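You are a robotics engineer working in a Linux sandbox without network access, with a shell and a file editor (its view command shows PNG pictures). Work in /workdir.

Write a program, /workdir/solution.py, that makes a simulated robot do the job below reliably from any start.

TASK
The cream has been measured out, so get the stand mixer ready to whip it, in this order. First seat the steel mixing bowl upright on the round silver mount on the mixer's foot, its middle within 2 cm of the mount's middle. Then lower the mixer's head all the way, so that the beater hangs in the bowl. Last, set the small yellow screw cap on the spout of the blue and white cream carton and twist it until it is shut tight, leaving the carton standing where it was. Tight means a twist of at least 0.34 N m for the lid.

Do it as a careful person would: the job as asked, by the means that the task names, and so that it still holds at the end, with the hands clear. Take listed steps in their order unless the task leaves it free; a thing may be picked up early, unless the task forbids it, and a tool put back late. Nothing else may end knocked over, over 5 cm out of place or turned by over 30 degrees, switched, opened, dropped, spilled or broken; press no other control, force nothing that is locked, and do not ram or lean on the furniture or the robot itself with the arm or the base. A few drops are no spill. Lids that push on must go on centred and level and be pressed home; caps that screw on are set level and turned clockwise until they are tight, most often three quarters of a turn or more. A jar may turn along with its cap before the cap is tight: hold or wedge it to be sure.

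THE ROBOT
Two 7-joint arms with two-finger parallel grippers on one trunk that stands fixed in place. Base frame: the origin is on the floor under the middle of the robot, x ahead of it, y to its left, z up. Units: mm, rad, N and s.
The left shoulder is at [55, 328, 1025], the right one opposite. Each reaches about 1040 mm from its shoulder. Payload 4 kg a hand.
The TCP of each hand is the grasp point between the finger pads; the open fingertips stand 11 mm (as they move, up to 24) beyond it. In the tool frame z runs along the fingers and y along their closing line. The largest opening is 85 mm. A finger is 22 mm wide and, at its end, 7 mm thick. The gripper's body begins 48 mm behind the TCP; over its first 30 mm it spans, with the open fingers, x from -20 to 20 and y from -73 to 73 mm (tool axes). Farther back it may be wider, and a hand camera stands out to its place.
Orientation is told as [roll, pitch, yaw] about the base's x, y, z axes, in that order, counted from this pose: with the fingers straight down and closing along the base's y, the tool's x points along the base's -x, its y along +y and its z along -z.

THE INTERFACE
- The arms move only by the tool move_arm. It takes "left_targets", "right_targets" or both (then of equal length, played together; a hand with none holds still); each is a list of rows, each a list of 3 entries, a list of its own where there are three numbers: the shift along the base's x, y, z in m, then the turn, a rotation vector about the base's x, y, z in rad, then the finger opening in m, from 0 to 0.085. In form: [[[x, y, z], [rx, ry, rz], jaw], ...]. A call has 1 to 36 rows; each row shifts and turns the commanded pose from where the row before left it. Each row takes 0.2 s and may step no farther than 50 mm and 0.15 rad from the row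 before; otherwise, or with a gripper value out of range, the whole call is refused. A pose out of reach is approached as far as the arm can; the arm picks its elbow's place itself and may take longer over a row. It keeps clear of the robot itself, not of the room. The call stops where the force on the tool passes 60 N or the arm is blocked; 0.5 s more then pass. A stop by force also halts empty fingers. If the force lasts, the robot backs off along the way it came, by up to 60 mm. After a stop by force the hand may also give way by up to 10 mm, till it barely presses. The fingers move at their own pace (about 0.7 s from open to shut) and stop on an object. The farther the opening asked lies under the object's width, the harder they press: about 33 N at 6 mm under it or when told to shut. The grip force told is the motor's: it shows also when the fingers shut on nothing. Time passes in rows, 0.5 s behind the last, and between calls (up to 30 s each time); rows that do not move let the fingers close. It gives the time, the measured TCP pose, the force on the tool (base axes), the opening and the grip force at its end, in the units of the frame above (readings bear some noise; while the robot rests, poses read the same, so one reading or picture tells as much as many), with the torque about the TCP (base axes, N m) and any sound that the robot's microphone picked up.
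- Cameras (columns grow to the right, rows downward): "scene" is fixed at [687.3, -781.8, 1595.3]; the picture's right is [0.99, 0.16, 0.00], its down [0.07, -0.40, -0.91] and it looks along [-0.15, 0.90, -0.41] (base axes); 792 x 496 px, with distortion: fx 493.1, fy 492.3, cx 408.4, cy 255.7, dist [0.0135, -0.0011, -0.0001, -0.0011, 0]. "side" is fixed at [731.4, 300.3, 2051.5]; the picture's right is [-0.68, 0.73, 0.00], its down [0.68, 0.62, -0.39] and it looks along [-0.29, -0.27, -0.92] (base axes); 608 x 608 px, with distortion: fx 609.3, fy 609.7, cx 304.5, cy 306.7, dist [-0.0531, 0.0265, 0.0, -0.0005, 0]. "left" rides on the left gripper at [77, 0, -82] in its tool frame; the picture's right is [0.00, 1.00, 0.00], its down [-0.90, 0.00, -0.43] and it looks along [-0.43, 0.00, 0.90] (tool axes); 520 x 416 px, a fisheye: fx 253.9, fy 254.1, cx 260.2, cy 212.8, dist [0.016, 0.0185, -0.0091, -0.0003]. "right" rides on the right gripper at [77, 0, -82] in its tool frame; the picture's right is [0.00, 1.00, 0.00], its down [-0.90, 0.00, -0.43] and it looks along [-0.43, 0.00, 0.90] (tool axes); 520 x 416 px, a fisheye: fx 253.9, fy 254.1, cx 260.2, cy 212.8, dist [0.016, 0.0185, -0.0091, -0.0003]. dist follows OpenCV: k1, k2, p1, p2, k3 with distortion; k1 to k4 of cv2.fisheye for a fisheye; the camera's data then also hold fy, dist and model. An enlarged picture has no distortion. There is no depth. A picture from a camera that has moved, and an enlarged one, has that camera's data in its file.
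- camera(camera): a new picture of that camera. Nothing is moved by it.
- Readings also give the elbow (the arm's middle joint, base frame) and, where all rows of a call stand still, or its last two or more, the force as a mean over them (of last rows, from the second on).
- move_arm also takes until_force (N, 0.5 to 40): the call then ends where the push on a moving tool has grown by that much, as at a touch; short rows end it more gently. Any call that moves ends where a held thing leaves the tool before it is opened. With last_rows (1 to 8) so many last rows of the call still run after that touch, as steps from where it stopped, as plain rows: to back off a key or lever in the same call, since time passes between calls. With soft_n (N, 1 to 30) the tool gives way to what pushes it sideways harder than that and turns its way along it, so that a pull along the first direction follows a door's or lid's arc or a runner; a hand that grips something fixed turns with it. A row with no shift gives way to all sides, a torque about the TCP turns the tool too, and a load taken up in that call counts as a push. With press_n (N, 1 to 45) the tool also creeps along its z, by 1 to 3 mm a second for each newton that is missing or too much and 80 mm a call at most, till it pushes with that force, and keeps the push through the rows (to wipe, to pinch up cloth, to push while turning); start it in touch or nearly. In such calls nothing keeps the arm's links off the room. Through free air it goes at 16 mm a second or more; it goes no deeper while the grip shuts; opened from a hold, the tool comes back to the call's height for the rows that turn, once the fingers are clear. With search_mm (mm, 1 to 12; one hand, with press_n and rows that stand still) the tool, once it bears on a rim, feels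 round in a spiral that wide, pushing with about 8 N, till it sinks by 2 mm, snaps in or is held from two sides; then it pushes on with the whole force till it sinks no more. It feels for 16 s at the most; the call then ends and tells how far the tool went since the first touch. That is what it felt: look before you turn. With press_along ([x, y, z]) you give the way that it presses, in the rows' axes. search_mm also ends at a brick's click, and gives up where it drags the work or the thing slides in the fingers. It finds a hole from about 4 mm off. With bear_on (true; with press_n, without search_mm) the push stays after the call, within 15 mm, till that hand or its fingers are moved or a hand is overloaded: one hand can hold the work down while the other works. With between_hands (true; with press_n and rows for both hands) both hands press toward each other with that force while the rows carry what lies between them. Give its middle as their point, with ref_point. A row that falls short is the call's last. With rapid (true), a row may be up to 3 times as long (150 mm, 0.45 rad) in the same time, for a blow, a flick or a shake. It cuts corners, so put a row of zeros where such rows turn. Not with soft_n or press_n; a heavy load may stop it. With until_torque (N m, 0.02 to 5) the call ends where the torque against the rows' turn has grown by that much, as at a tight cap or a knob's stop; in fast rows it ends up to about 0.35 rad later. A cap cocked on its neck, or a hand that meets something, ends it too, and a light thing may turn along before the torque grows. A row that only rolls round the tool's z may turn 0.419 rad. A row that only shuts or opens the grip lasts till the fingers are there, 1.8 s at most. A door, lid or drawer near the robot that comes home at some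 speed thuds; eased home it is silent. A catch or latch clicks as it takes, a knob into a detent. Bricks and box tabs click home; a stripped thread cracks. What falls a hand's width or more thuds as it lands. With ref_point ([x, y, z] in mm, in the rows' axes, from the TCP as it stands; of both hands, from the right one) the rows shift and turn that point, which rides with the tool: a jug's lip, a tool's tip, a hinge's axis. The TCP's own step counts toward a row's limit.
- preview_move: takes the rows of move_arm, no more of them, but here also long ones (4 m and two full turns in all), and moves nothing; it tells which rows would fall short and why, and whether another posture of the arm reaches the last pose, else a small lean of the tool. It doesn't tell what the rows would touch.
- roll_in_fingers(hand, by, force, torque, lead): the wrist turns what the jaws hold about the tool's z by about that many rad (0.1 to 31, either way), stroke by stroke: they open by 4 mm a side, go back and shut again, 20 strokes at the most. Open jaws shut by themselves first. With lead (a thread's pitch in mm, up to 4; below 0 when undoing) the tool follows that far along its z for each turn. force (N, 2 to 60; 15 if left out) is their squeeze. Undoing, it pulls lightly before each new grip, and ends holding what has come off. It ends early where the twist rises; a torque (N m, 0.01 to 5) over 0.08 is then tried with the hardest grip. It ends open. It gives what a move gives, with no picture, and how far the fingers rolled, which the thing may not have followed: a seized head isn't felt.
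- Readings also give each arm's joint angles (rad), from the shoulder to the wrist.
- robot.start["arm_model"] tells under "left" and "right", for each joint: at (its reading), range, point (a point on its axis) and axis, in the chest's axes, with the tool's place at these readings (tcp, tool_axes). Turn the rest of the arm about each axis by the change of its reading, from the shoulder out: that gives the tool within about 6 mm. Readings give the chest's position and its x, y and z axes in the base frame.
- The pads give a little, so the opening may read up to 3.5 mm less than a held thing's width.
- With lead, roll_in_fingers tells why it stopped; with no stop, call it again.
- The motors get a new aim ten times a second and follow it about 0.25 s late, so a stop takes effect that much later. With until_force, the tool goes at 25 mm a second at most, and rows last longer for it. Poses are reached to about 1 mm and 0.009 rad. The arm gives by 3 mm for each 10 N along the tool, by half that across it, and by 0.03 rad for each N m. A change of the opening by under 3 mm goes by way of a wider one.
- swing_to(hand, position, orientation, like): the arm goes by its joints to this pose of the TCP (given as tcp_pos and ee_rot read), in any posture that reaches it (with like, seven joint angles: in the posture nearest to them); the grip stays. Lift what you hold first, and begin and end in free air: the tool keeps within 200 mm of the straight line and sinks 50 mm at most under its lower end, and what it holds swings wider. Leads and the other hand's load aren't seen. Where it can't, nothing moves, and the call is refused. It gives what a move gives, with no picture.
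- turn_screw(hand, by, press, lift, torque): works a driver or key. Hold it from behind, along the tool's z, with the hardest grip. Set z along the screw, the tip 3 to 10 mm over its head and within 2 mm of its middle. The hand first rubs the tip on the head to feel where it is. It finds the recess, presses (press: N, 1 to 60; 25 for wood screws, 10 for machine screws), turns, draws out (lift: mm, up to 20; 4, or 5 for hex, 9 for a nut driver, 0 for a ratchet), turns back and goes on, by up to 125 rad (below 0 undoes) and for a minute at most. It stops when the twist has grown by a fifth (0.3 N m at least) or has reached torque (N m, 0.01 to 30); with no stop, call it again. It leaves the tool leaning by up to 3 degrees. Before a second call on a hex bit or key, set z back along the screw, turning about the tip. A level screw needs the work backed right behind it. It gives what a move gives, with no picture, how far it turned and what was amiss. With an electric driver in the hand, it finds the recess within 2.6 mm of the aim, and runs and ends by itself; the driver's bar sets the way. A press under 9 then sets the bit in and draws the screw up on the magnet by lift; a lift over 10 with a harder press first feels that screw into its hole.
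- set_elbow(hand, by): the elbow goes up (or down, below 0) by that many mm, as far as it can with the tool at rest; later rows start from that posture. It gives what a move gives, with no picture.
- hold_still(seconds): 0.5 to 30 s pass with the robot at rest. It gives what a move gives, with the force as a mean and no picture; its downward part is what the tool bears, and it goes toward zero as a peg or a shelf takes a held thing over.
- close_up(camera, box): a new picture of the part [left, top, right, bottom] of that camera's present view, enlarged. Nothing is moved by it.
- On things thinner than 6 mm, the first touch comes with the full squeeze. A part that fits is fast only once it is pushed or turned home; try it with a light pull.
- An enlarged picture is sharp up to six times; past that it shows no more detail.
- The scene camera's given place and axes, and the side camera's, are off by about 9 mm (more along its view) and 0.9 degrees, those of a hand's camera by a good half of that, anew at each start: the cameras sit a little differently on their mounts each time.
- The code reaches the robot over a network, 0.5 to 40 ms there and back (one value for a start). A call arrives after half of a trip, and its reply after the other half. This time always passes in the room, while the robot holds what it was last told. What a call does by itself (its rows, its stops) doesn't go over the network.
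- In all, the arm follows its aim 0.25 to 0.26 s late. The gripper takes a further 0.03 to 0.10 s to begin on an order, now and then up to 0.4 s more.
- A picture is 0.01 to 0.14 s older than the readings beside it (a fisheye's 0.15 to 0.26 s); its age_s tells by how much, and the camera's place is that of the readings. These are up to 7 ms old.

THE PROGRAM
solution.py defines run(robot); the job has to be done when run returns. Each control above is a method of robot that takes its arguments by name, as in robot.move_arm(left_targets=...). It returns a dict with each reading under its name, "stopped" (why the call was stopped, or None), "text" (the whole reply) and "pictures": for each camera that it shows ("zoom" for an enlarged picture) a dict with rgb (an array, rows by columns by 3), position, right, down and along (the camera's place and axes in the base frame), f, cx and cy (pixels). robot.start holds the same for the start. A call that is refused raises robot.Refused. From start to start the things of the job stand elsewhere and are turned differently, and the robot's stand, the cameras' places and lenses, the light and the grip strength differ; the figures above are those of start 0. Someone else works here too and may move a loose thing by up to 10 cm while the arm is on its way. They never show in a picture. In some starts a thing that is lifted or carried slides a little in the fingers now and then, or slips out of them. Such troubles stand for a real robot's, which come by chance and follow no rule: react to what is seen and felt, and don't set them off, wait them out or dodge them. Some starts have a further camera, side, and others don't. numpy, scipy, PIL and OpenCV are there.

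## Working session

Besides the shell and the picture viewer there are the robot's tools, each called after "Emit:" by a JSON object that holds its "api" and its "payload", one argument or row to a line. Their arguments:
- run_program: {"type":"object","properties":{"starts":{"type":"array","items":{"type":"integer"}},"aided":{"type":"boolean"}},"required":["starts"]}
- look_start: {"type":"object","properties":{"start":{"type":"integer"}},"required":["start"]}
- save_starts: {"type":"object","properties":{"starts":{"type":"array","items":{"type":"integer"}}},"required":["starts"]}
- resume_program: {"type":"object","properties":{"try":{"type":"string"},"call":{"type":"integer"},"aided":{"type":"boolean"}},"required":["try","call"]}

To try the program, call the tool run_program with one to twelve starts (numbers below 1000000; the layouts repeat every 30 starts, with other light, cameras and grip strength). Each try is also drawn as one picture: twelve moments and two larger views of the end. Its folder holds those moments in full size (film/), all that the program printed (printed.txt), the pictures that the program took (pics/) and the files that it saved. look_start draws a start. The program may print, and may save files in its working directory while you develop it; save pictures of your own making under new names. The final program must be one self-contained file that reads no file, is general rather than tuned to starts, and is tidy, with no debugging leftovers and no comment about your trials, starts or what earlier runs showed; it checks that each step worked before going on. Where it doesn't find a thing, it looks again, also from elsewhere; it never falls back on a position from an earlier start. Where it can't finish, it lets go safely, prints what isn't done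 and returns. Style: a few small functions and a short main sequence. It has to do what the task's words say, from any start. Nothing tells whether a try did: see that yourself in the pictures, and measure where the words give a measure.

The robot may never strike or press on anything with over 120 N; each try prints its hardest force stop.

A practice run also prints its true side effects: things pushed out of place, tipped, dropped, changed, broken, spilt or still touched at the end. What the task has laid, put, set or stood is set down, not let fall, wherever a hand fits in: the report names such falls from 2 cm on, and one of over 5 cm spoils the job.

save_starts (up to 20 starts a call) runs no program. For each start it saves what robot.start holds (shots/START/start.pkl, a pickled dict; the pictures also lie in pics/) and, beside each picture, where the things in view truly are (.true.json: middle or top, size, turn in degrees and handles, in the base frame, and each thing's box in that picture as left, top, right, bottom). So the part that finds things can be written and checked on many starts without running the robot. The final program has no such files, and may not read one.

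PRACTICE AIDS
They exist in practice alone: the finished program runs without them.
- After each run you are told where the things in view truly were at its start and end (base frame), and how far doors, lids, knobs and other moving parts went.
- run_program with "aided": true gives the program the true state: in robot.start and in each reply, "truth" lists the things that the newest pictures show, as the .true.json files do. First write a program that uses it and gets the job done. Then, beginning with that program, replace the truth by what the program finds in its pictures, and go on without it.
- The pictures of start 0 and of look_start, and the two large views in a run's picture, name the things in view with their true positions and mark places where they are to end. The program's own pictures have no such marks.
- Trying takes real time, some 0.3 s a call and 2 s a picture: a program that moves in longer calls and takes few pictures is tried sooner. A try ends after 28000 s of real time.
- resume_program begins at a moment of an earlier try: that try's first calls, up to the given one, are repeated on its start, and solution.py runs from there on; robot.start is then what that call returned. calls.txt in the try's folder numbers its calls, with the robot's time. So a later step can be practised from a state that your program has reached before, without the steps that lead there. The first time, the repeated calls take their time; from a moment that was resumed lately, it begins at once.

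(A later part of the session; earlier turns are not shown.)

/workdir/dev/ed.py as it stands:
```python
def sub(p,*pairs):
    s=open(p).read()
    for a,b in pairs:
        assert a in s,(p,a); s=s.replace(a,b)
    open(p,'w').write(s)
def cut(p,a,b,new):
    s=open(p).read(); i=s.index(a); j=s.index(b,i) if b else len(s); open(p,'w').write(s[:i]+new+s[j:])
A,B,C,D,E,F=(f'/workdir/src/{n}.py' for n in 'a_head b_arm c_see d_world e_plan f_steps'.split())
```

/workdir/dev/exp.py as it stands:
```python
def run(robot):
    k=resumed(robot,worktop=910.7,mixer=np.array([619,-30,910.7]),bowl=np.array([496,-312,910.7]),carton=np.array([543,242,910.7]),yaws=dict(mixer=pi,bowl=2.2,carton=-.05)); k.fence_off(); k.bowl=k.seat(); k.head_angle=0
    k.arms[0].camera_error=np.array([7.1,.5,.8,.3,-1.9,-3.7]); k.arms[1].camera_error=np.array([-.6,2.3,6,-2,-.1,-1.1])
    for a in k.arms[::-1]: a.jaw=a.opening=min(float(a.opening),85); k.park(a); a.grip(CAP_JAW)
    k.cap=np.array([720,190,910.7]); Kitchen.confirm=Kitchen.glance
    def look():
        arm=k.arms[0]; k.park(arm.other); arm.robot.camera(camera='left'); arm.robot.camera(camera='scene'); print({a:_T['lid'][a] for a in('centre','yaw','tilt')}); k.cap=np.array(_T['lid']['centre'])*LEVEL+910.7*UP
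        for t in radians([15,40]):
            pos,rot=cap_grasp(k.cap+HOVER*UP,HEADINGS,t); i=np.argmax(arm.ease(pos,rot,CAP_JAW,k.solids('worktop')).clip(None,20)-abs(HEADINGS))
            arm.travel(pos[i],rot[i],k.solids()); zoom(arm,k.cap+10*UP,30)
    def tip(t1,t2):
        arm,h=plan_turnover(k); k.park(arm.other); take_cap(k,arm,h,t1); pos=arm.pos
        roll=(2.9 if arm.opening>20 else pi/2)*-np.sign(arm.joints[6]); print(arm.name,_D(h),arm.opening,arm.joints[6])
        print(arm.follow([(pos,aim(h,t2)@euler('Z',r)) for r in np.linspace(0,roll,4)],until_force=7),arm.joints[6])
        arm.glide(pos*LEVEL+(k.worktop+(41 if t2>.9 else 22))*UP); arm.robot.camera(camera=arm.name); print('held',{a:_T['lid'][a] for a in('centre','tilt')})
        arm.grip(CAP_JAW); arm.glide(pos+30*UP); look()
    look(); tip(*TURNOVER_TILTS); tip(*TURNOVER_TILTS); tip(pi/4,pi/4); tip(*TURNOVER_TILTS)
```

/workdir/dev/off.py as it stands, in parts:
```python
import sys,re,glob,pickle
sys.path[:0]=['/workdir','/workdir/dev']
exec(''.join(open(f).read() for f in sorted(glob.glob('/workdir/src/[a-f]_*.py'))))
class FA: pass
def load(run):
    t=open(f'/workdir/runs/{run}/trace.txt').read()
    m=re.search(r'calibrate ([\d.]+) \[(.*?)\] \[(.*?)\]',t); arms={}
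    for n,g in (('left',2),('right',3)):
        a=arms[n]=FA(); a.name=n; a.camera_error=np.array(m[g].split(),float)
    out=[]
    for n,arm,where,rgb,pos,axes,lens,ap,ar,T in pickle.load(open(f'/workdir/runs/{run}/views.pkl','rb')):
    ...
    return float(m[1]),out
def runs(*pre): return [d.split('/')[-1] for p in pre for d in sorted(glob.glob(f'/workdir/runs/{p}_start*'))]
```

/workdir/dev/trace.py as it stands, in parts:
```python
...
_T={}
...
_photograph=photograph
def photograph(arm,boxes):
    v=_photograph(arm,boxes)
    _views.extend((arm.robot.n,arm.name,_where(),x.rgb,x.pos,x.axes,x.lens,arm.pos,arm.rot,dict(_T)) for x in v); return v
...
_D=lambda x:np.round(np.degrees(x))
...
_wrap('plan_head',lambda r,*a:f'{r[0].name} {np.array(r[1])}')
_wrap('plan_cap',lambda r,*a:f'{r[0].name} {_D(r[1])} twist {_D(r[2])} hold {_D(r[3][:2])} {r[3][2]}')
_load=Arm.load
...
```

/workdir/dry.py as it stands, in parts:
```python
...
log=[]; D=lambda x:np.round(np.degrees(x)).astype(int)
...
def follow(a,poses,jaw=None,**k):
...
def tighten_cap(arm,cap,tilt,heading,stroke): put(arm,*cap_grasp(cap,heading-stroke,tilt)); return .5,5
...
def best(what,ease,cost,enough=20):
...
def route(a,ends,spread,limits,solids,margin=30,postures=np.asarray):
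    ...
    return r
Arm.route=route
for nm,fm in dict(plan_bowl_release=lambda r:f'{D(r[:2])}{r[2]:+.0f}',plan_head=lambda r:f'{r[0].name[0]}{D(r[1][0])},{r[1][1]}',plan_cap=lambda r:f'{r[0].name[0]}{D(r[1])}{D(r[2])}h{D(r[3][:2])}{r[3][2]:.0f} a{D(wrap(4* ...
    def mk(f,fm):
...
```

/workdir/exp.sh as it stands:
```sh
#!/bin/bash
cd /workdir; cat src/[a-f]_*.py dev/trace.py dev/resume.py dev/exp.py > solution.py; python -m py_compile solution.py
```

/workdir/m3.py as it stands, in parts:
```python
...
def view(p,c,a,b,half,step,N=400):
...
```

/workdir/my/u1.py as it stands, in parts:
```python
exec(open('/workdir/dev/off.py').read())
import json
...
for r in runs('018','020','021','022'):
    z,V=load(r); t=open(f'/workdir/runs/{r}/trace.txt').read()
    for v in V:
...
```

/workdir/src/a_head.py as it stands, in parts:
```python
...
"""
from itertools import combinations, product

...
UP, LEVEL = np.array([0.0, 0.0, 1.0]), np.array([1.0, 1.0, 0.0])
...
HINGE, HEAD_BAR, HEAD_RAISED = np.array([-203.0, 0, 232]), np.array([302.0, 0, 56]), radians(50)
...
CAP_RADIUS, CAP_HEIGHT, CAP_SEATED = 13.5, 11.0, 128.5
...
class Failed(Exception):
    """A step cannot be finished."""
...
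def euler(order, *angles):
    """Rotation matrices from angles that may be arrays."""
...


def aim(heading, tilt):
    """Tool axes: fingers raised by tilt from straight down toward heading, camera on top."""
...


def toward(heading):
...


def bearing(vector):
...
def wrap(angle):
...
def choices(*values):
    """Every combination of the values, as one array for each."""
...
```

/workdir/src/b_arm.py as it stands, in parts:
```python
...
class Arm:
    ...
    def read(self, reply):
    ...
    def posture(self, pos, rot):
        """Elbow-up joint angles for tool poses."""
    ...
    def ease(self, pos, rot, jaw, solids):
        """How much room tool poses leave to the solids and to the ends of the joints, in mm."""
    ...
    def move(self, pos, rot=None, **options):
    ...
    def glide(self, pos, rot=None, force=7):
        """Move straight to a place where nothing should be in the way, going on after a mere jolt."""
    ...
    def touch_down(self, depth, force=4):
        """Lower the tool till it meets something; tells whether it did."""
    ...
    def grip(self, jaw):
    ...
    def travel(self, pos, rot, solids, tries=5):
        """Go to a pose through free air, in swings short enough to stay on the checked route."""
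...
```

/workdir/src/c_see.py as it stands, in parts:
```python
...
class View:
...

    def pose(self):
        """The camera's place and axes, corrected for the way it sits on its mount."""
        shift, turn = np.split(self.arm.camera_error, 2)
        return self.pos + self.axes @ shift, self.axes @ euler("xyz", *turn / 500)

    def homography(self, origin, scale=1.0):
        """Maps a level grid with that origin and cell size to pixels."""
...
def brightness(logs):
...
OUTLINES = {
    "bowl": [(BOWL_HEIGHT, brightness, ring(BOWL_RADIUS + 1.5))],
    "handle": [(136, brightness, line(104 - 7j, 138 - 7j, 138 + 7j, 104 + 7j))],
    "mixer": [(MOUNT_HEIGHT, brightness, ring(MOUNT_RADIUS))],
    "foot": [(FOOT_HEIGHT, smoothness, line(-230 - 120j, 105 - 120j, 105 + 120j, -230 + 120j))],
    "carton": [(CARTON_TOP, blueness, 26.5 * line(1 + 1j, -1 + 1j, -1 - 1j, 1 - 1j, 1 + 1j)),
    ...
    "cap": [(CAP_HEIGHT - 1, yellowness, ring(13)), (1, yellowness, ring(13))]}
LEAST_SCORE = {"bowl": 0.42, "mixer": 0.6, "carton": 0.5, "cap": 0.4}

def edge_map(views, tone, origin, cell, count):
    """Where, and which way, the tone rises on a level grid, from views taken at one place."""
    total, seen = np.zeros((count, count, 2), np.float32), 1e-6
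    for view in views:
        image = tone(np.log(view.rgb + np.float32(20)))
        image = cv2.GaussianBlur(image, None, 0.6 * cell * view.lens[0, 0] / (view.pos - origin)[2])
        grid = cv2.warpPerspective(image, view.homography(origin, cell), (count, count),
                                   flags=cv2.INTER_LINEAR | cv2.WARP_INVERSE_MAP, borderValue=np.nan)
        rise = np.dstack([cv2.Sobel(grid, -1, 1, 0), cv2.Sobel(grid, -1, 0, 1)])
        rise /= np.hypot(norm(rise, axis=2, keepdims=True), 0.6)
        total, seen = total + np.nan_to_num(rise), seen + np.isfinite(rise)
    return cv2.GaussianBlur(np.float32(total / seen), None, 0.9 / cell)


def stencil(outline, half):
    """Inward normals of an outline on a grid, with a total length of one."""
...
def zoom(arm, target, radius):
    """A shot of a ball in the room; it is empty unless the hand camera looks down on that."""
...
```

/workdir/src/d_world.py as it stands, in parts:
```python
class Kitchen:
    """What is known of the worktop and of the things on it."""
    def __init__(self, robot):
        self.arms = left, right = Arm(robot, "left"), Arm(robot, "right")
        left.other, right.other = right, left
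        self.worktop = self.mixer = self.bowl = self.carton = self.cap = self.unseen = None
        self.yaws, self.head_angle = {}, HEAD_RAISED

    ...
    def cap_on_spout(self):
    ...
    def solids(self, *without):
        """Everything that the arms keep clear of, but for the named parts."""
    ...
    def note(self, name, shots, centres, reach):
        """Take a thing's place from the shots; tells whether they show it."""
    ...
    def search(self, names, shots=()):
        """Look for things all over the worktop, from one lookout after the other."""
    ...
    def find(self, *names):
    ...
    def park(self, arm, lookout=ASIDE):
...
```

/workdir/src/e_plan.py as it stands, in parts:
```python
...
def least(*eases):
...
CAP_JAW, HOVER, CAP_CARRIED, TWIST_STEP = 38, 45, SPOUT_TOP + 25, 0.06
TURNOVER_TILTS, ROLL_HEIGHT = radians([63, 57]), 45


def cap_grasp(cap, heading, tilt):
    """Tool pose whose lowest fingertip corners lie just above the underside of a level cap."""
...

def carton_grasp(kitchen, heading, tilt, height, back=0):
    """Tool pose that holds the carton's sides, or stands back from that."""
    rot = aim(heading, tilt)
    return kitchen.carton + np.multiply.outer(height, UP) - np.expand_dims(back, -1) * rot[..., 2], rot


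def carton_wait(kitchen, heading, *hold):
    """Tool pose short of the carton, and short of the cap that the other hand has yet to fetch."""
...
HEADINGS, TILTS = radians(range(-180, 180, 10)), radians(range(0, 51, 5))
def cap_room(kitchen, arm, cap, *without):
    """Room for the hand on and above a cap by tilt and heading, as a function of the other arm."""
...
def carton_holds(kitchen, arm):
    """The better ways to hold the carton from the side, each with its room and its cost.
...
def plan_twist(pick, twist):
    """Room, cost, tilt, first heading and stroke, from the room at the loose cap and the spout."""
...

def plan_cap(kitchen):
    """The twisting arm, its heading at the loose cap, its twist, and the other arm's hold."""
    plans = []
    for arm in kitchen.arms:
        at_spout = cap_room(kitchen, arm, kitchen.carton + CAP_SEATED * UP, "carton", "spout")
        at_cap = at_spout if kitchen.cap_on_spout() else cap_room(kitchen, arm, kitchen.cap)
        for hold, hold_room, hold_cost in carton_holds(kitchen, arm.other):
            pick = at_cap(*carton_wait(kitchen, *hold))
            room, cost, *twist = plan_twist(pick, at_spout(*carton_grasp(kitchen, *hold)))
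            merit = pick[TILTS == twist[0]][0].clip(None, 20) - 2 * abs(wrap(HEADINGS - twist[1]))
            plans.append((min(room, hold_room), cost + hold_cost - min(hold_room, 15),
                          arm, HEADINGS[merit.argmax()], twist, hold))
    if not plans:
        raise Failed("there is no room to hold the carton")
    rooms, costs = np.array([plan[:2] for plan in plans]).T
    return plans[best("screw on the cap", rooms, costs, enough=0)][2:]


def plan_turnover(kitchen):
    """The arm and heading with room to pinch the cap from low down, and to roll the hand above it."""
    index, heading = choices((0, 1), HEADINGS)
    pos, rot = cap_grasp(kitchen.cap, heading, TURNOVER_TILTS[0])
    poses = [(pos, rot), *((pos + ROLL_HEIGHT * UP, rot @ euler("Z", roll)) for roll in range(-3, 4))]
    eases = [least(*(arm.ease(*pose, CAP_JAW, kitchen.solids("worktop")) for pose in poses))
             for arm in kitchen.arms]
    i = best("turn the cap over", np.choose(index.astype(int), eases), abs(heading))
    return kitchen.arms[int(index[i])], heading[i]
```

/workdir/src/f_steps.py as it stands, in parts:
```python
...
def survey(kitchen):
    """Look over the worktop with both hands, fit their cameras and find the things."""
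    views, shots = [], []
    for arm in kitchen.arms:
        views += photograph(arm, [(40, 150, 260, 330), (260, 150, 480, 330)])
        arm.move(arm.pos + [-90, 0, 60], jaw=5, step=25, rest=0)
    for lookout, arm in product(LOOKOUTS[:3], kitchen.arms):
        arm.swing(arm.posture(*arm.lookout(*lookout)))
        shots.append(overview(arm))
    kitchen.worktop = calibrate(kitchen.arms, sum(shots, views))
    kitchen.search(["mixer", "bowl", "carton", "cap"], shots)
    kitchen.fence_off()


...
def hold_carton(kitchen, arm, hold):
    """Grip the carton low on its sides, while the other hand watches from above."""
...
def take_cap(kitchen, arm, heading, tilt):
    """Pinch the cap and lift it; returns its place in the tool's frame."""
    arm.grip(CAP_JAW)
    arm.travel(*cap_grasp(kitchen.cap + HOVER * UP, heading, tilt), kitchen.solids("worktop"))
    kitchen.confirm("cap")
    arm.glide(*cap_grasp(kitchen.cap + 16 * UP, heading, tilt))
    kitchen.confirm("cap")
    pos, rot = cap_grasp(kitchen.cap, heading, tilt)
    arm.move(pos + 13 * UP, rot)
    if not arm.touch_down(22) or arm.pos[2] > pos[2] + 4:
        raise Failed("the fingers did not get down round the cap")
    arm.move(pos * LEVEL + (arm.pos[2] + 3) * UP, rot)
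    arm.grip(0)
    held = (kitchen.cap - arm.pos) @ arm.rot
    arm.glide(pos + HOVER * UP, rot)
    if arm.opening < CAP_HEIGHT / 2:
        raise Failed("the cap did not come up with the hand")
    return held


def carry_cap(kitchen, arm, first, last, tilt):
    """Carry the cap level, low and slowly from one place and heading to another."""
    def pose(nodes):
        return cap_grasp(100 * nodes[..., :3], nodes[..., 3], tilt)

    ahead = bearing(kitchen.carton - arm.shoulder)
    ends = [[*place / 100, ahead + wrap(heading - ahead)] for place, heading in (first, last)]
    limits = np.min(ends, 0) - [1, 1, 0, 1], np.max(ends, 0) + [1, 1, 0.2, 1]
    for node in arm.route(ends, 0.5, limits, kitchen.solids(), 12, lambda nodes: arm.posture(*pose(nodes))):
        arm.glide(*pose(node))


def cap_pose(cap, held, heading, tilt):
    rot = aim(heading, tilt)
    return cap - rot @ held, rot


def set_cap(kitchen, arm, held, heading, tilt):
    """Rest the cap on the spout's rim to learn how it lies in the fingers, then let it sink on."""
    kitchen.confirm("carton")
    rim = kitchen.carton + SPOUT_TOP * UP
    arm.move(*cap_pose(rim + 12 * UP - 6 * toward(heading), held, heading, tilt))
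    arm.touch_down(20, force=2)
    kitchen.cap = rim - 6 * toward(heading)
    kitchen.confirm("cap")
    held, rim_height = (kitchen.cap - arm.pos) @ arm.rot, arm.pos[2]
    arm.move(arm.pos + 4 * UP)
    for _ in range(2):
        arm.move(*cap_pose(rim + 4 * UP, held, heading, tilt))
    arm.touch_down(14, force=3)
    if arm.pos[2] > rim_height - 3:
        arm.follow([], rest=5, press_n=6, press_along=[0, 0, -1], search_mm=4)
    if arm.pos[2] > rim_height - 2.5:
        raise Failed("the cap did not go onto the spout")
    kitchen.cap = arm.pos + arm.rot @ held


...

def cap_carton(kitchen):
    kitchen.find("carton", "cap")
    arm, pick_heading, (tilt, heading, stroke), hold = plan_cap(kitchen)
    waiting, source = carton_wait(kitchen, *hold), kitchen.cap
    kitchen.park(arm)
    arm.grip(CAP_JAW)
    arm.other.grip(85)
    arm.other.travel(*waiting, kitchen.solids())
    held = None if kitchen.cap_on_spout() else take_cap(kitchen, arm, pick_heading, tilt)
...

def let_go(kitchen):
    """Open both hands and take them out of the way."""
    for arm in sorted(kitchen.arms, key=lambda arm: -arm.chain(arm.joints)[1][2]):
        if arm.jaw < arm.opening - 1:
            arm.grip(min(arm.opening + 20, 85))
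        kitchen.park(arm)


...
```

```bash
cd /workdir && python - <<'E'
exec(open('dev/ed.py').read())
sub(A,("from itertools import","from collections import namedtuple\nfrom itertools import"))
sub(C,('''def photograph(''','''def is_plain(view, centre, radius):
    """Whether a level disc shows no grooves and no edges."""
    cells = 8 * radius
    grid = cv2.warpPerspective(brightness(view.logs()), view.homography(centre - radius * LEVEL, 0.25),
                               (cells, cells), flags=cv2.INTER_LINEAR | cv2.WARP_INVERSE_MAP)
    detail = abs(cv2.GaussianBlur(grid, None, 2) - cv2.GaussianBlur(grid, None, 6))
    return detail[np.hypot(*np.indices(grid.shape) - cells / 2) < cells / 2].mean() < 0.035


def photograph('''),
("tone(np.log(view.rgb + np.float32(20)))","tone(view.logs())"),
('''    def pose(self):''','''    def logs(self):
        return np.log(self.rgb + np.float32(20))

    def pose(self):'''),('"cap": 0.4}','"cap": 0.33}'))
sub(D,("self.yaws, self.head_angle = {}, HEAD_RAISED","self.yaws, self.head_angle, self.cap_handled = {}, HEAD_RAISED, False"))
sub(E,("TURNOVER_TILTS, ROLL_HEIGHT = radians([63, 57]), 45\n",'''CapPlan = namedtuple("CapPlan", "arm pick_heading tilt heading stroke hold waiting")

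# Ways to turn a fallen cap: the hand's tilt at the pinch, then its tilt and roll at the release.
ROLL_OVER, ROLL_ASIDE, LEAN_BACK = radians([(45, 45, 166), (45, 45, 90), (25, 72, 0)])
'''),
('''def carton_grasp(''','''def beside_spout(kitchen, heading):
    """Where the carried cap waits, so that its hand's camera sees the spout past it."""
    return kitchen.carton + CAP_CARRIED * UP - 35 * toward(heading)


def carton_grasp('''))
cut(E,'def plan_cap(',None,'''def plan_cap(kitchen):
    """How one hand fetches and twists the cap, while the other one holds the carton."""
    options = []
    for arm in kitchen.arms:
        at_spout = cap_room(kitchen, arm, kitchen.carton + CAP_SEATED * UP, "carton", "spout")
        at_cap = at_spout if kitchen.cap_on_spout() else cap_room(kitchen, arm, kitchen.cap)
        for hold, hold_room, hold_cost in carton_holds(kitchen, arm.other):
            waiting = carton_wait(kitchen, *hold)
            pick, twist = at_cap(*waiting), at_spout(*carton_grasp(kitchen, *hold))
            room, cost, tilt, heading, stroke = plan_twist(pick, twist)
            merit = pick[TILTS == tilt][0].clip(None, 20) - 2 * abs(wrap(HEADINGS - heading))
            plan = CapPlan(arm, HEADINGS[merit.argmax()], tilt, heading, stroke, hold, waiting)
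            options.append((min(room, hold_room), cost + hold_cost - min(hold_room, 15), plan))
    if not options:
        raise Failed("there is no room to hold the carton")
    rooms, costs, plans = zip(*options)
    return plans[best("screw on the cap", np.array(rooms), np.array(costs), enough=0)]


def plan_turn(kitchen, cap, tilt, last_tilt, roll):
    """The arm and heading with room to pinch a cap, and then to lean and roll the hand."""
    index, heading = choices((0, 1), HEADINGS)
    pos, rot = cap_grasp(cap, heading, last_tilt)
    poses = [cap_grasp(cap, heading, tilt)]
    poses += [(pos + HOVER * abs(np.sin(angle)) * UP, rot @ euler("Z", angle))
              for angle in np.linspace(-roll, roll, 7)]
    eases = [least(*(arm.ease(*pose, CAP_JAW, kitchen.solids("worktop")) for pose in poses))
             for arm in kitchen.arms]
    i = best("get at the fallen cap", np.choose(index.astype(int), eases), abs(heading))
    return kitchen.arms[int(index[i])], heading[i]


''')
sub(F,("    held = (kitchen.cap - arm.pos) @ arm.rot\n    arm.glide(pos + HOVER","    held, kitchen.cap_handled = (kitchen.cap - arm.pos) @ arm.rot, True\n    arm.glide(pos + HOVER"))
cut(F,'def carry_cap(','def cap_pose(','''def cap_is_upright(kitchen):
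    """Look straight down on the cap: only its top is a plain disc."""
    above, tilt = kitchen.cap + CAP_CARRIED * UP, radians(40)
    arm, heading = plan_turn(kitchen, above, tilt, tilt, 0)
    kitchen.park(arm.other)
    arm.grip(CAP_JAW)
    arm.travel(*cap_grasp(above, heading, tilt), kitchen.solids())
    shot = zoom(arm, kitchen.cap, 55)
    seen = kitchen.note("cap", [shot], [kitchen.cap], 36)
    return seen and is_plain(shot[0], kitchen.cap + CAP_HEIGHT * UP, 10)


def turn_cap(kitchen, tilt, last_tilt, roll):
    """Lift the fallen cap, turn the hand and lay the cap down again."""
    arm, heading = plan_turn(kitchen, kitchen.cap, tilt, last_tilt, roll)
    kitchen.park(arm.other)
    take_cap(kitchen, arm, heading, tilt)
    held_by_its_faces = arm.opening < 2 * CAP_HEIGHT
    if held_by_its_faces:
        _, last_tilt, roll = ROLL_ASIDE
    rolls = euler("Z", np.linspace(0, np.copysign(roll, -arm.joints[6]), 4))
    arm.follow([(arm.pos, rot) for rot in aim(heading, last_tilt) @ rolls], until_force=7)
    arm.touch_down(2 * HOVER, force=2)
    arm.move(arm.pos + 2 * UP, jaw=arm.opening + 9, rest=4)
    arm.glide(arm.pos + HOVER * (UP - arm.rot[:, 2]))


def right_cap(kitchen):
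    """Turn a cap that may have fallen till it lies open side down."""
    for turn in 3 * (ROLL_OVER, LEAN_BACK):
        if cap_is_upright(kitchen):
            return
        kitchen.find("cap")
        turn_cap(kitchen, *turn)
    raise Failed("the cap does not lie open side down")


def carry_cap(kitchen, arm, goal, last_heading, tilt):
    """Carry the cap level, low and slowly to a place."""
    def pose(nodes):
        return cap_grasp(100 * nodes[..., :3], ahead + nodes[..., 3], tilt)

    def postures(nodes):
        return arm.posture(*pose(nodes))

    ahead, heading = bearing(kitchen.carton - arm.shoulder), bearing(-arm.rot[:, 0])
    cap = arm.pos - cap_grasp(np.zeros(3), heading, tilt)[0]
    ends = [*cap / 100, wrap(heading - ahead)], [*goal / 100, wrap(last_heading - ahead)]
    limits = np.min(ends, 0) - [1, 1, 0, 1], np.max(ends, 0) + [1, 1, 0.2, 1]
    for node in arm.route(ends, 0.5, limits, kitchen.solids(), 12, postures):
        arm.glide(*pose(node))


''')
sub(F,("    kitchen.cap = arm.pos + arm.rot @ held\n","    kitchen.cap = (arm.pos + arm.rot @ held) * LEVEL + (kitchen.worktop + CAP_SEATED - 2) * UP\n"))
cut(F,'def cap_carton(','def let_go(','''def leave_carton(plan):
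    plan.arm.move(plan.arm.pos + HOVER * UP)
    plan.arm.other.grip(85)
    plan.arm.other.move(*plan.waiting)


def fetch_cap(kitchen, plan):
    """Bring the cap to the carton, hold that and set the cap on; failing that, lay the cap back."""
    arm, tilt, heading = plan.arm, plan.tilt, plan.heading
    held = take_cap(kitchen, arm, plan.pick_heading, tilt)
    source = kitchen.cap
    try:
        carry_cap(kitchen, arm, beside_spout(kitchen, heading), heading, tilt)
        hold_carton(kitchen, arm.other, plan.hold)
        set_cap(kitchen, arm, held, heading, tilt)
    except Failed:
        kitchen.cap = source
        leave_carton(plan)
        if arm.opening > CAP_HEIGHT / 2:
            carry_cap(kitchen, arm, source + HOVER * UP, plan.pick_heading, tilt)
            arm.touch_down(HOVER + 10)
        raise


def cap_carton(kitchen):
    kitchen.find("carton", "cap")
    if kitchen.cap_handled and not kitchen.cap_on_spout():
        right_cap(kitchen)
    arm, _, tilt, heading, stroke, hold, waiting = plan = plan_cap(kitchen)
    kitchen.park(arm)
    arm.grip(CAP_JAW)
    arm.other.grip(85)
    arm.other.travel(*waiting, kitchen.solids())
    if kitchen.cap_on_spout():
        arm.travel(*cap_grasp(beside_spout(kitchen, heading), heading, tilt), kitchen.solids())
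        hold_carton(kitchen, arm.other, hold)
    else:
        fetch_cap(kitchen, plan)
    try:
        twist, turned = tighten_cap(arm, kitchen.cap, tilt, heading, stroke)
    finally:
        arm.grip(CAP_JAW)
        leave_carton(plan)
    print(f"The cap is tight: {twist:.2f} N m after {np.degrees(turned):.0f} degrees.")


''')
sub('dev/trace.py',("twist {_D(r[2])} hold {_D(r[3][:2])} {r[3][2]}')","twist {_D(r[2:5])} hold {_D(r[5][:2])} {r[5][2]}')\n_wrap('is_plain',lambda r,*a:r)\n_wrap('plan_turn',lambda r,*a:f'{r[0].name} {_D(r[1])} {_D(a[2:])}')"))
sub('dry.py',("{D(r[2])}h{D(r[3][:2])}{r[3][2]:.0f}","{D(r[2:5])}h{D(r[5][:2])}{r[5][2]:.0f}"),("-r[3][0]))/4)","-r[5][0]))/4)"))
s=open('dev/exp.py').read()
s=s[:s.index('; Kitchen.confirm')]+'''
    global turn_cap; tc=turn_cap
    def turn_cap(k,*a):
        tc(k,*a); R=k.arms[0].robot; [R.camera(camera=c) for c in('left','right')]; print(_D(a),*[_T['lid'][a] for a in('centre','yaw','tilt')])
    def twirl(d):
        arm,h=plan_turn(k,k.cap,*ROLL_OVER); k.park(arm.other); take_cap(k,arm,h,pi/4); arm.follow([(arm.pos,arm.rot@r) for r in euler('Z',np.linspace(0,np.copysign(2.9,-arm.joints[6]),4))])
        arm.move(arm.pos,euler('Z',d)@arm.rot); arm.touch_down(90,force=2); arm.grip(CAP_JAW); arm.move(arm.pos+50*UP); arm.robot.camera(camera=arm.name); print('twirl',*[_T['lid'][a] for a in('centre','yaw','tilt')])
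    try:
        turn_cap(k,*ROLL_OVER); print(cap_is_upright(k)); turn_cap(k,*LEAN_BACK); print('-- right'); right_cap(k)
        twirl(-.9); print('-- right'); right_cap(k); print('done')
    finally: _pk.dump(_views,open('views.pkl','wb'))
'''
open('dev/exp.py','w').write(s)
E
./exp.sh
```

```text
(no output)
```

Emit:
{"api": "resume_program", "payload": {
  "try": "022_start140",
  "call": 169,
  "aided": true
}}

```text
start 140: the program crashed; ended at 419 s after 51 calls; force stops 0; side effects: none; picture: runs/029_start140/film.png
truly, at the start (base frame, mm): mixer bowl middle [498.0, -294.0, 985.0], turned 90.0 degrees; stand mixer middle [688.0, -30.0, 1022.0], turned -90.0 degrees; stand mixer head middle [784.0, -30.0, 1272.0], turned to 50.0 degrees (shut 0.0, open 50.0); double cream carton middle [543.0, 242.0, 976.0], turned 177.0 degrees; microwave door middle [606.0, -544.0, 1061.0], turned to 0.0 degrees (shut 0.0, open 100.0); stand mixer beater middle [614.0, -30.0, 1234.0], turned to 0.0 degrees (shut 0.0, open 180.0); lid middle [720.0, 190.0, 915.0], turned 90.0 degrees
truly, at the end (base frame, mm): mixer bowl middle [607.0, -19.0, 1026.0], turned 125.0 degrees; stand mixer middle [688.0, -30.0, 1022.0], turned -90.0 degrees; stand mixer head middle [699.0, -30.0, 1196.0], turned to -0.0 degrees (shut 0.0, open 50.0); double cream carton middle [543.0, 242.0, 976.0], turned 177.0 degrees; lid middle [717.0, 178.0, 923.0], turned -169.0 degrees; stand mixer beater middle [618.0, -30.0, 1041.0], turned to 0.0 degrees (shut 0.0, open 180.0); stand mixer cord middle [965.0, 114.0, 941.0]; stand mixer plug middle [1033.0, 160.0, 1080.0], turned -90.0 degrees; stand mixer speed dial middle [773.0, -103.0, 1198.0], turned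 to 0.0 degrees (shut 0.0, open 120.0); microwave door middle [606.0, -544.0, 1061.0], turned to 0.0 degrees (shut 0.0, open 100.0)
truly, parts that move: stand mixer head turns from 0 (shut) to 50 (open) degrees: 50 at the start, -0 to 50 on the way, -0 at the end; microwave door turns from 0 (shut) to 100 (open) degrees: 0 at the start, 0 to 0 on the way, 0 at the end; stand mixer beater turns from 0 (shut) to 180 (open) degrees: 0 at the start, 0 to 0 on the way, 0 at the end; stand mixer speed dial turns from 0 (shut) to 120 (open) degrees: 0 at the start, 0 to 0 on the way, 0 at the end; tap lever turns from 0 (shut) to 40 (open) degrees: -0 at the start, -0 to -0 on the way, -0 at the end; tap spout turns from 0 (shut) to 60 (open) degrees: 0 at the start, 0 to 0 on the way, 0 at the end
[ 45.  45. 166.] [717.0, 178.0, 923.0] -169.0 90
False
Traceback (most recent call last):
  File "solution.py", line 1191, in run
    turn_cap(k,*ROLL_OVER); print(cap_is_upright(k)); turn_cap(k,*LEAN_BACK); print('-- right'); right_cap(k)
                                                      ~~~~~~~~^^^^^^^^^^^^^^
  File "solution.py", line 1186, in turn_cap
    tc(k,*a); R=k.arms[0].robot; [R.camera(camera=c) for c in('left','right')]; print(_D(a),*[_T['lid'][a] for a in('centre','yaw','tilt')])
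    ~~^^^^^^
  File "solution.py", line 936, in turn_cap
    take_cap(kitchen, arm, heading, tilt)
    ~~~~~~~~^^^^^^^^^^^^^^^^^^^^^^^^^^^^^
  File "solution.py", line 904, in take_cap
    kitchen.confirm("cap")
    ~~~~~~~~~~~~~~~^^^^^^^
  File "solution.py", line 531, in confirm
    raise Failed(f"the {name} is not where it was expected")
<run_path>.Failed: the cap is not where it was expected
```

```bash
cd /workdir && grep "see cap\|plan_turn\|is_plain\|get at" runs/029_start140/trace.txt | cut -c1-110 | tail -12; cat > my/u2.py <<'E'
exec(open('/workdir/dev/off.py').read())
o=[]
for r in runs('021','022'):
    z,V=load(r); t=open(f'/workdir/runs/{r}/trace.txt').read(); m=re.search(r'see cap  ([\d.]+) \[(.*?)\]',t); p=np.array(m[2].split(),float)
    S=[v for v in V if 'overview' in v.where][:18]; shots=[S[i:i+3] for i in range(0,18,3)]; sc=0
    for height, tone, outline in OUTLINES['cap']:
        origin=np.array([500,0,z+height])-408*2*LEVEL
        sc+=np.array([cv2.matchTemplate(edge_map(v,tone,origin,2,817),stencil(outline/2,8),cv2.TM_CCORR) for v in shots])/2
    g=np.stack(np.meshgrid(*[np.arange(-800,801,2)]*2),-1)+[500,0]; far=norm(g-p[:2],axis=-1)>80; s=sc.max(0)*far
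    o.append(f'{m[1]}/{s.max():.2f}')
print(*o)
E
python my/u2.py
```

```text
   plan_turn left -70.0 [ 45.  45. 166.]
   see cap l 0.85 [718.  190.  910.7] 0 err[-2.  0.] true z915.0 yaw90.0 tilt0
   see cap l 0.27 [718.4 190.  910.7] 0 err[-1.6  0. ] true z915.0 yaw90.0 tilt0
   see cap l 0.81 [718.4 190.  910.7] 0 err[-1.6  0. ] true z915.0 yaw90.0 tilt0
   see cap l 0.30 [718.8 190.4 910.7] 0 err[-1.2  0.4] true z915.0 yaw90.0 tilt0
   best get at the fallen cap ease 71
   plan_turn left 0.0 [40. 40.  0.]
   see cap l 0.21 [720.8 174.4 910.7] 0 err[ 3.8 -3.6] true z923.0 yaw-169.0 tilt90
   best get at the fallen cap ease 36
   plan_turn left -60.0 [25. 72.  0.]
   see cap l 0.33 [714.8 180.4 910.7] 0 err[-2.2  2.4] true z923.0 yaw-169.0 tilt90
   see cap r 0.00 [710.8 188.4 910.7] 0 err[-6.2 10.4] true z923.0 yaw-169.0 tilt90
0.50/0.00 0.61/0.00 0.61/0.02 0.60/0.02 0.55/0.00 0.72/0.01 0.44/0.00 0.72/0.04 0.58/0.00 0.69/0.04 0.66/0.00 0.65/0.05 0.63/0.05 0.71/0.06 0.69/0.02 0.65/0.01 0.59/0.00 0.68/0.03 0.56/0.00 0.69/0.00 0.71/0.01 0.43/0.02 0.68/0.05 0.64/0.01
```

```bash
cd /workdir && cat build.sh exp.sh inj.sh && wc -l src/*.py && cat src/a_head.py src/b_arm.py
```

```text
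#!/bin/bash
cd /workdir; cat src/[a-f]_*.py > solution.py; [ "$1" = final ] || cat dev/trace.py >> solution.py; python -m py_compile solution.py
#!/bin/bash
cd /workdir; cat src/[a-f]_*.py dev/trace.py dev/resume.py dev/exp.py > solution.py; python -m py_compile solution.py
#!/bin/bash
# inj.sh "KINDS=...;BOWL_AT=(lo,hi);SALT=0"
cd /workdir; ./build.sh; echo "BOWL_AT=(20,260);SALT=0;$1" >> solution.py; cat dev/trouble.py >> solution.py; python -m py_compile solution.py
  115 src/a_head.py
  172 src/b_arm.py
  165 src/c_see.py
  106 src/d_world.py
  215 src/e_plan.py
  319 src/f_steps.py
 1092 total
"""Seat the mixer's bowl, lower its head, then screw the cap onto the cream carton.

Lengths are in mm and angles in rad. A thing's place is the middle of its underside.
"""
from collections import namedtuple
from itertools import combinations, product

import cv2
import numpy as np
from numpy import pi, radians
from numpy.linalg import norm
from scipy.optimize import least_squares
from scipy.sparse.csgraph import dijkstra
from scipy.spatial.distance import cdist
from scipy.spatial.transform import Rotation

UP, LEVEL = np.array([0.0, 0.0, 1.0]), np.array([1.0, 1.0, 0.0])

# The robot. HAND_PARTS lists capsules (end, end, radius) in the tool's frame.
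UPPER_ARM, FOREARM, HAND = 420.8, 314.3, 309.5
JOINT_LOW = np.array([-2.0, -2.1, -3.0, 0.25, -3.0, -2.0, -3.0])
JOINT_HIGH = np.array([2.0, 2.1, 3.0, 2.5, 3.0, 2.0, 3.0])
JOINT_SPREAD = np.array([0.4, 0.3, 0.1, 0.3, 0.4, 0.3, 0.3])
FINGERS_DOWN = np.diag([-1.0, 1.0, -1.0])
FINGER_TIP, PAD_HALF = 23.0, 11.0
HAND_PARTS = [((0, -22, -68), (0, 22, -68), 20), ((0, 0, -120), (0, 0, -200), 42),
              ((0, 0, -225), (0, 0, -310), 44), ((-42, 0, -88), (-42, 0, -103), 17),
              ((40, 0, -115), (82, 0, -93), 19), ((60, -30, -148), (60, 30, -148), 22)]
CAMERA_PLACE = np.array([77, 0, -82])
CAMERA_AXES = np.array([[0, 1, 0], [-0.9, 0, -0.43], [-0.43, 0, 0.9]]).T
FISHEYE_SIZE, FISHEYE_FOCUS = np.array([520, 416]), 254

# Lookouts: the wrist's distance and bearing from the shoulder, the hand's heading and its tilt.
INWARD, ASIDE, ACROSS = (150, -1.05, -0.2, 0.75), (150, 1.05, 0.2, 0.65), (150, 0.5, -0.8, 0.85)
LOOKOUTS = [INWARD, ASIDE, ACROSS, (200, 0.3, 1.3, 0.45), (350, 0, -0.9, 0.4),
            (350, -0.5, 0.3, 0.55), (350, 0.6, -0.3, 0.55)]

# The things. The mixer's frame lies on the worktop under the mount, with x to the mixer's front.
MOUNT_RADIUS, MOUNT_HEIGHT, FOOT_HEIGHT = 54.0, 41.0, 25.0
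HINGE, HEAD_BAR, HEAD_RAISED = np.array([-203.0, 0, 232]), np.array([302.0, 0, 56]), radians(50)
BOWL_RADIUS, BOWL_HEIGHT, BOWL_WEIGHT = 99.0, 150.0, 7.4
CARTON_HALF, CARTON_TOP, SPOUT_TOP = 28.5, 122.0, 133.0
CAP_RADIUS, CAP_HEIGHT, CAP_SEATED = 13.5, 11.0, 128.5
TIGHT = 0.34


class Failed(Exception):
    """A step cannot be finished."""


# ---------------------------------------------------------------- geometry

def euler(order, *angles):
    """Rotation matrices from angles that may be arrays."""
    angles = np.stack(np.broadcast_arrays(*angles), -1)
    matrices = Rotation.from_euler(order, angles.reshape(-1, len(order))).as_matrix()
    return matrices.reshape(*angles.shape[:-1], 3, 3)


def aim(heading, tilt):
    """Tool axes: fingers raised by tilt from straight down toward heading, camera on top."""
    return euler("ZYZ", heading, pi - tilt, pi)


def toward(heading):
    return np.stack([np.cos(heading), np.sin(heading), np.zeros_like(heading)], -1)


def bearing(vector):
    return np.arctan2(vector[..., 1], vector[..., 0])


def wrap(angle):
    return (angle + pi) % (2 * pi) - pi


def choices(*values):
    """Every combination of the values, as one array for each."""
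    return np.array(list(product(*values)), float).T


def solid(origin, axes, low, high, corner=0):
    """A box whose upright edges are rounded by corner."""
    low, high = np.array(low, float), np.array(high, float)
    return origin + axes @ (low + high) / 2, axes, (high - low) / 2, corner


def distance(points, solids):
    """Signed distance from points to the nearest solid."""
    nearest = np.inf
    for centre, axes, half, corner in solids:
        out = abs((points - centre) @ axes) - half
        flat = out[..., :2] + corner
        flat = norm(flat.clip(0), axis=-1) + flat.max(-1).clip(None, 0) - corner
        outside = np.hypot(flat.clip(0), out[..., 2].clip(0))
        nearest = np.minimum(nearest, outside + np.maximum(flat, out[..., 2]).clip(None, 0))
    return nearest


def shortest_way(nodes, clear):
    """The nodes that lead from the first one to the second along clear lines."""
    costs = cdist(nodes, nodes)**1.5 + 0.6
    for _ in range(400):
        onward, way = dijkstra(costs, indices=1, return_predecessors=True)[1], [0]
        while onward[way[-1]] >= 0:
            way.append(onward[way[-1]])
        blocked = [(a, b) for a, b in zip(way, way[1:])
                   if not clear(np.linspace(nodes[a], nodes[b], 14)).all()]
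        if not blocked and len(way) > 1:
            return nodes[way[1:]]
        for a, b in blocked:
            costs[a, b] = costs[b, a] = np.inf
    raise Failed("an arm has no clear way")


# ---------------------------------------------------------------- the arms

class Arm:
    """One arm: its readings, a model of the room it takes up, and its moves."""

    def __init__(self, robot, name):
        self.robot, self.name, self.other = robot, name, None
        self.side = 1 if name == "left" else -1
        self.signs = np.array([-self.side, 1, self.side, 1, self.side, 1, self.side])
        base, shoulder = robot.start["arm_model"][name]["point"][:2]
        self.shoulder = np.add([*base[:2], shoulder[2]], robot.start["chest position"])
        self.jaw, self.camera_error, self.random = 85, np.zeros(6), np.random.default_rng(0)
        self.read(robot.start)

    def read(self, reply):
        self.pos, turn, joints, self.force, self.torque, self.opening = (
            np.array(reply[f"{self.name}_{key}"]) for key in
            ("tcp_pos", "ee_rot", "joint angles", "wrist_force", "ft_torque", "opening"))
        self.rot, self.joints = euler("xyz", *turn) @ FINGERS_DOWN, joints * self.signs
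        if "left the tool" in str(reply["stopped"]):
            raise Failed(f"something has slipped out of the {self.name} hand")
        return reply["stopped"]

    def posture(self, pos, rot):
        """Elbow-up joint angles for tool poses."""
        wrist = pos - HAND * rot[..., 2] - self.shoulder
        span = norm(wrist, axis=-1)
        bend = (span**2 - UPPER_ARM**2 - FOREARM**2) / (2 * UPPER_ARM * FOREARM)
        elbow = np.arccos(np.clip(bend, -1, 1))
        lean = np.arccos(wrist[..., 2] / span) - np.arcsin(FOREARM * np.sin(elbow) / span)
        m = euler("YZ", -lean - elbow, -bearing(wrist)) @ rot
        a, c = bearing(m[..., 2]), -bearing(m[..., 2, :])
        b, flip = np.arccos(np.clip(m[..., 2, 2], -1, 1)), abs(a) + abs(c) > pi
        return np.stack([bearing(wrist), lean, 0 * lean, elbow,
                         wrap(a + pi * flip), np.where(flip, -b, b), wrap(c + pi * flip)], -1)

    def chain(self, joints):
        """Elbow, wrist, tool place and tool axes at joint angles."""
        q = np.moveaxis(joints, -1, 0)
        upper = euler("ZYZ", *q[:3])
        fore = upper @ euler("Y", q[3])
        rot = fore @ euler("ZYZ", q[4], q[5], q[6] + pi)
        elbow = self.shoulder + UPPER_ARM * upper[..., 2]
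        wrist = elbow + FOREARM * fore[..., 2]
        return elbow, wrist, wrist + HAND * rot[..., 2], rot

    def balls(self, joints, jaw):
        """Centres and radii of balls that cover the hand and the arm."""
        parts, half, tip = list(HAND_PARTS), jaw / 2, 17 - 13 * (jaw / 85)**2.7
        for x, y in product((-1, 1), repeat=2):
            parts += [((5 * x, y * (half + 5), tip), (5 * x, y * (half + 7), -12), 7),
                      ((12 * x, y * (half + 8), -15), (12 * x, y * 13, -72), 8),
                      ((6 * x, y * (half + 24), -21), (6 * x, y * (54 + half / 4), -65), 9)]
        first, last, radii = (np.array(column, float) for column in zip(*parts))
        elbow, wrist, pos, rot = self.chain(joints)
        hand = np.linspace(first, last, 4).reshape(-1, 3) @ np.swapaxes(rot, -1, -2)
        links = [np.linspace(elbow, end, 8, axis=-2) for end in (wrist, self.shoulder)]
        return (np.concatenate([hand + pos[..., None, :], *links], -2),
                np.r_[np.tile(radii, 4), np.full(16, 50)])

    def gap(self, joints, jaw, other_balls):
        """Distance from this arm to the other one's balls."""
        centres, radii = self.balls(joints, jaw)
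        gaps = [((cdist(c, other_balls[0]) - other_balls[1]).min(1) - radii).min()
                for c in centres.reshape(-1, len(radii), 3)]
        return np.reshape(gaps, joints.shape[:-1])

    def clearance(self, joints, jaw, solids):
        centres, radii = self.balls(joints, jaw)
        return (distance(centres, solids) - radii).min(-1)

    def ease(self, pos, rot, jaw, solids):
        """How much room tool poses leave to the solids and to the ends of the joints, in mm."""
        joints = self.posture(pos, rot)
        spare = 80 * np.minimum(joints - JOINT_LOW, JOINT_HIGH - joints).min(-1)
        return np.minimum(spare, self.clearance(joints, jaw, solids))

    def follow(self, poses, jaw=None, step=10, rest=2, **options):
        """Move through poses in straight rows; returns why the arm was stopped, if it was."""
        self.jaw = self.jaw if jaw is None else jaw
        rows, poses = [], [(self.pos, self.rot), *poses]
        for (from_pos, from_rot), (pos, rot) in zip(poses, poses[1:]):
            shift, turn = pos - from_pos, Rotation.from_matrix(rot @ from_rot.T).as_rotvec()
            count = int(max(norm(shift), 150 * norm(turn)) / step) + 1
            rows += count * [[list(shift / count / 1000), list(turn / count), self.jaw / 1000]]
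        rows += rest * [[[0, 0, 0], [0, 0, 0], self.jaw / 1000]]
        for first in range(0, len(rows), 36):
            targets = {f"{self.name}_targets": rows[first:first + 36]}
            stopped = self.read(self.robot.move_arm(**targets, **options))
            if stopped:
                return stopped
        return None

    def move(self, pos, rot=None, **options):
        return self.follow([(pos, self.rot if rot is None else rot)], **options)

    def glide(self, pos, rot=None, force=7):
        """Move straight to a place where nothing should be in the way, going on after a mere jolt."""
        start = self.pos
        while norm(pos - start) > 1 and self.move(pos, rot, until_force=force):
            if norm(self.pos - start) < 4:
                raise Failed(f"something is in the {self.name} hand's way")
            start = self.pos

    def touch_down(self, depth, force=4):
        """Lower the tool till it meets something; tells whether it did."""
        return bool(self.move(self.pos - depth * UP, step=2, until_force=force))

    def grip(self, jaw):
        self.follow([], jaw, rest=3)

    def load(self, count=3):
        """Mean force and torque on the resting tool."""
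        samples = []
        for _ in range(count):
            self.read(self.robot.hold_still(seconds=0.5))
            samples.append((self.force, self.torque))
        return np.mean(samples, 0)

    def route(self, ends, spread, limits, solids, margin=30, postures=np.asarray):
        """Stops on a way between two ends, past the solids and the other arm.

        They are joint angles, or whatever the function postures turns into joint angles.
        """
        def room(nodes):
            joints = postures(nodes)
            return least(self.clearance(joints, self.opening, solids), self.gap(joints, self.opening, other))

        def clear(nodes):
            return room(nodes) > (end_rooms - 5 + margin * cdist(nodes, ends)).min(1).clip(None, margin)

        other, ends = self.other.balls(self.other.joints, self.other.opening), np.array(ends)
        end_rooms = room(ends)
        nodes = np.r_[ends, self.random.normal(np.linspace(*ends, 600), spread).clip(*limits)]
        return shortest_way(nodes[clear(nodes)], clear)

    def swing(self, joints):
        pos, rot = self.chain(joints)[2:]
        turn = Rotation.from_matrix(rot @ FINGERS_DOWN).as_euler("xyz")
        if self.read(self.robot.swing_to(hand=self.name, position=list(pos), orientation=list(turn),
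                                         like=list(joints * self.signs))):
            raise Failed(f"the {self.name} arm was stopped on its way")

    def way_out(self, pos, rot, solids):
        """A place in free air to which the tool has a clear straight way from a pose."""
        if self.clearance(self.posture(pos, rot), self.opening, solids) > 40:
            return pos
        ways = aim(*choices(radians(range(0, 360, 30)), radians(range(90, 181, 30))))[..., 2]
        eases = [self.ease(pos + far * ways, rot, self.opening, solids) for far in (15, 30, 60)]
        return pos + 60 * ways[np.argmax(least(*eases) + np.mean(eases, 0))]

    def travel(self, pos, rot, solids, tries=5):
        """Go to a pose through free air, in swings short enough to stay on the checked route."""
        self.glide(self.way_out(self.pos, self.rot, solids))
        ends = self.joints, self.posture(self.way_out(pos, rot, solids), rot)
        try:
            for goal in self.route(ends, JOINT_SPREAD, (JOINT_LOW, JOINT_HIGH), solids):
                count = int(abs(goal - self.joints).max() / 0.8) + 1
                for joints in np.linspace(self.joints, goal, count + 1)[1:]:
                    self.swing(joints)
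        except self.robot.Refused:
            if tries == 1:
                raise
            self.travel(pos, rot, solids, tries - 1)
        self.glide(pos, rot)

    def lookout(self, reach, direction, heading, tilt):
        """A pose high above the shoulder from which the hand camera overlooks the worktop."""
        rot = aim(self.side * heading, tilt)
        return self.shoulder + reach * toward(self.side * direction) + 600 * UP + HAND * rot[:, 2], rot
```

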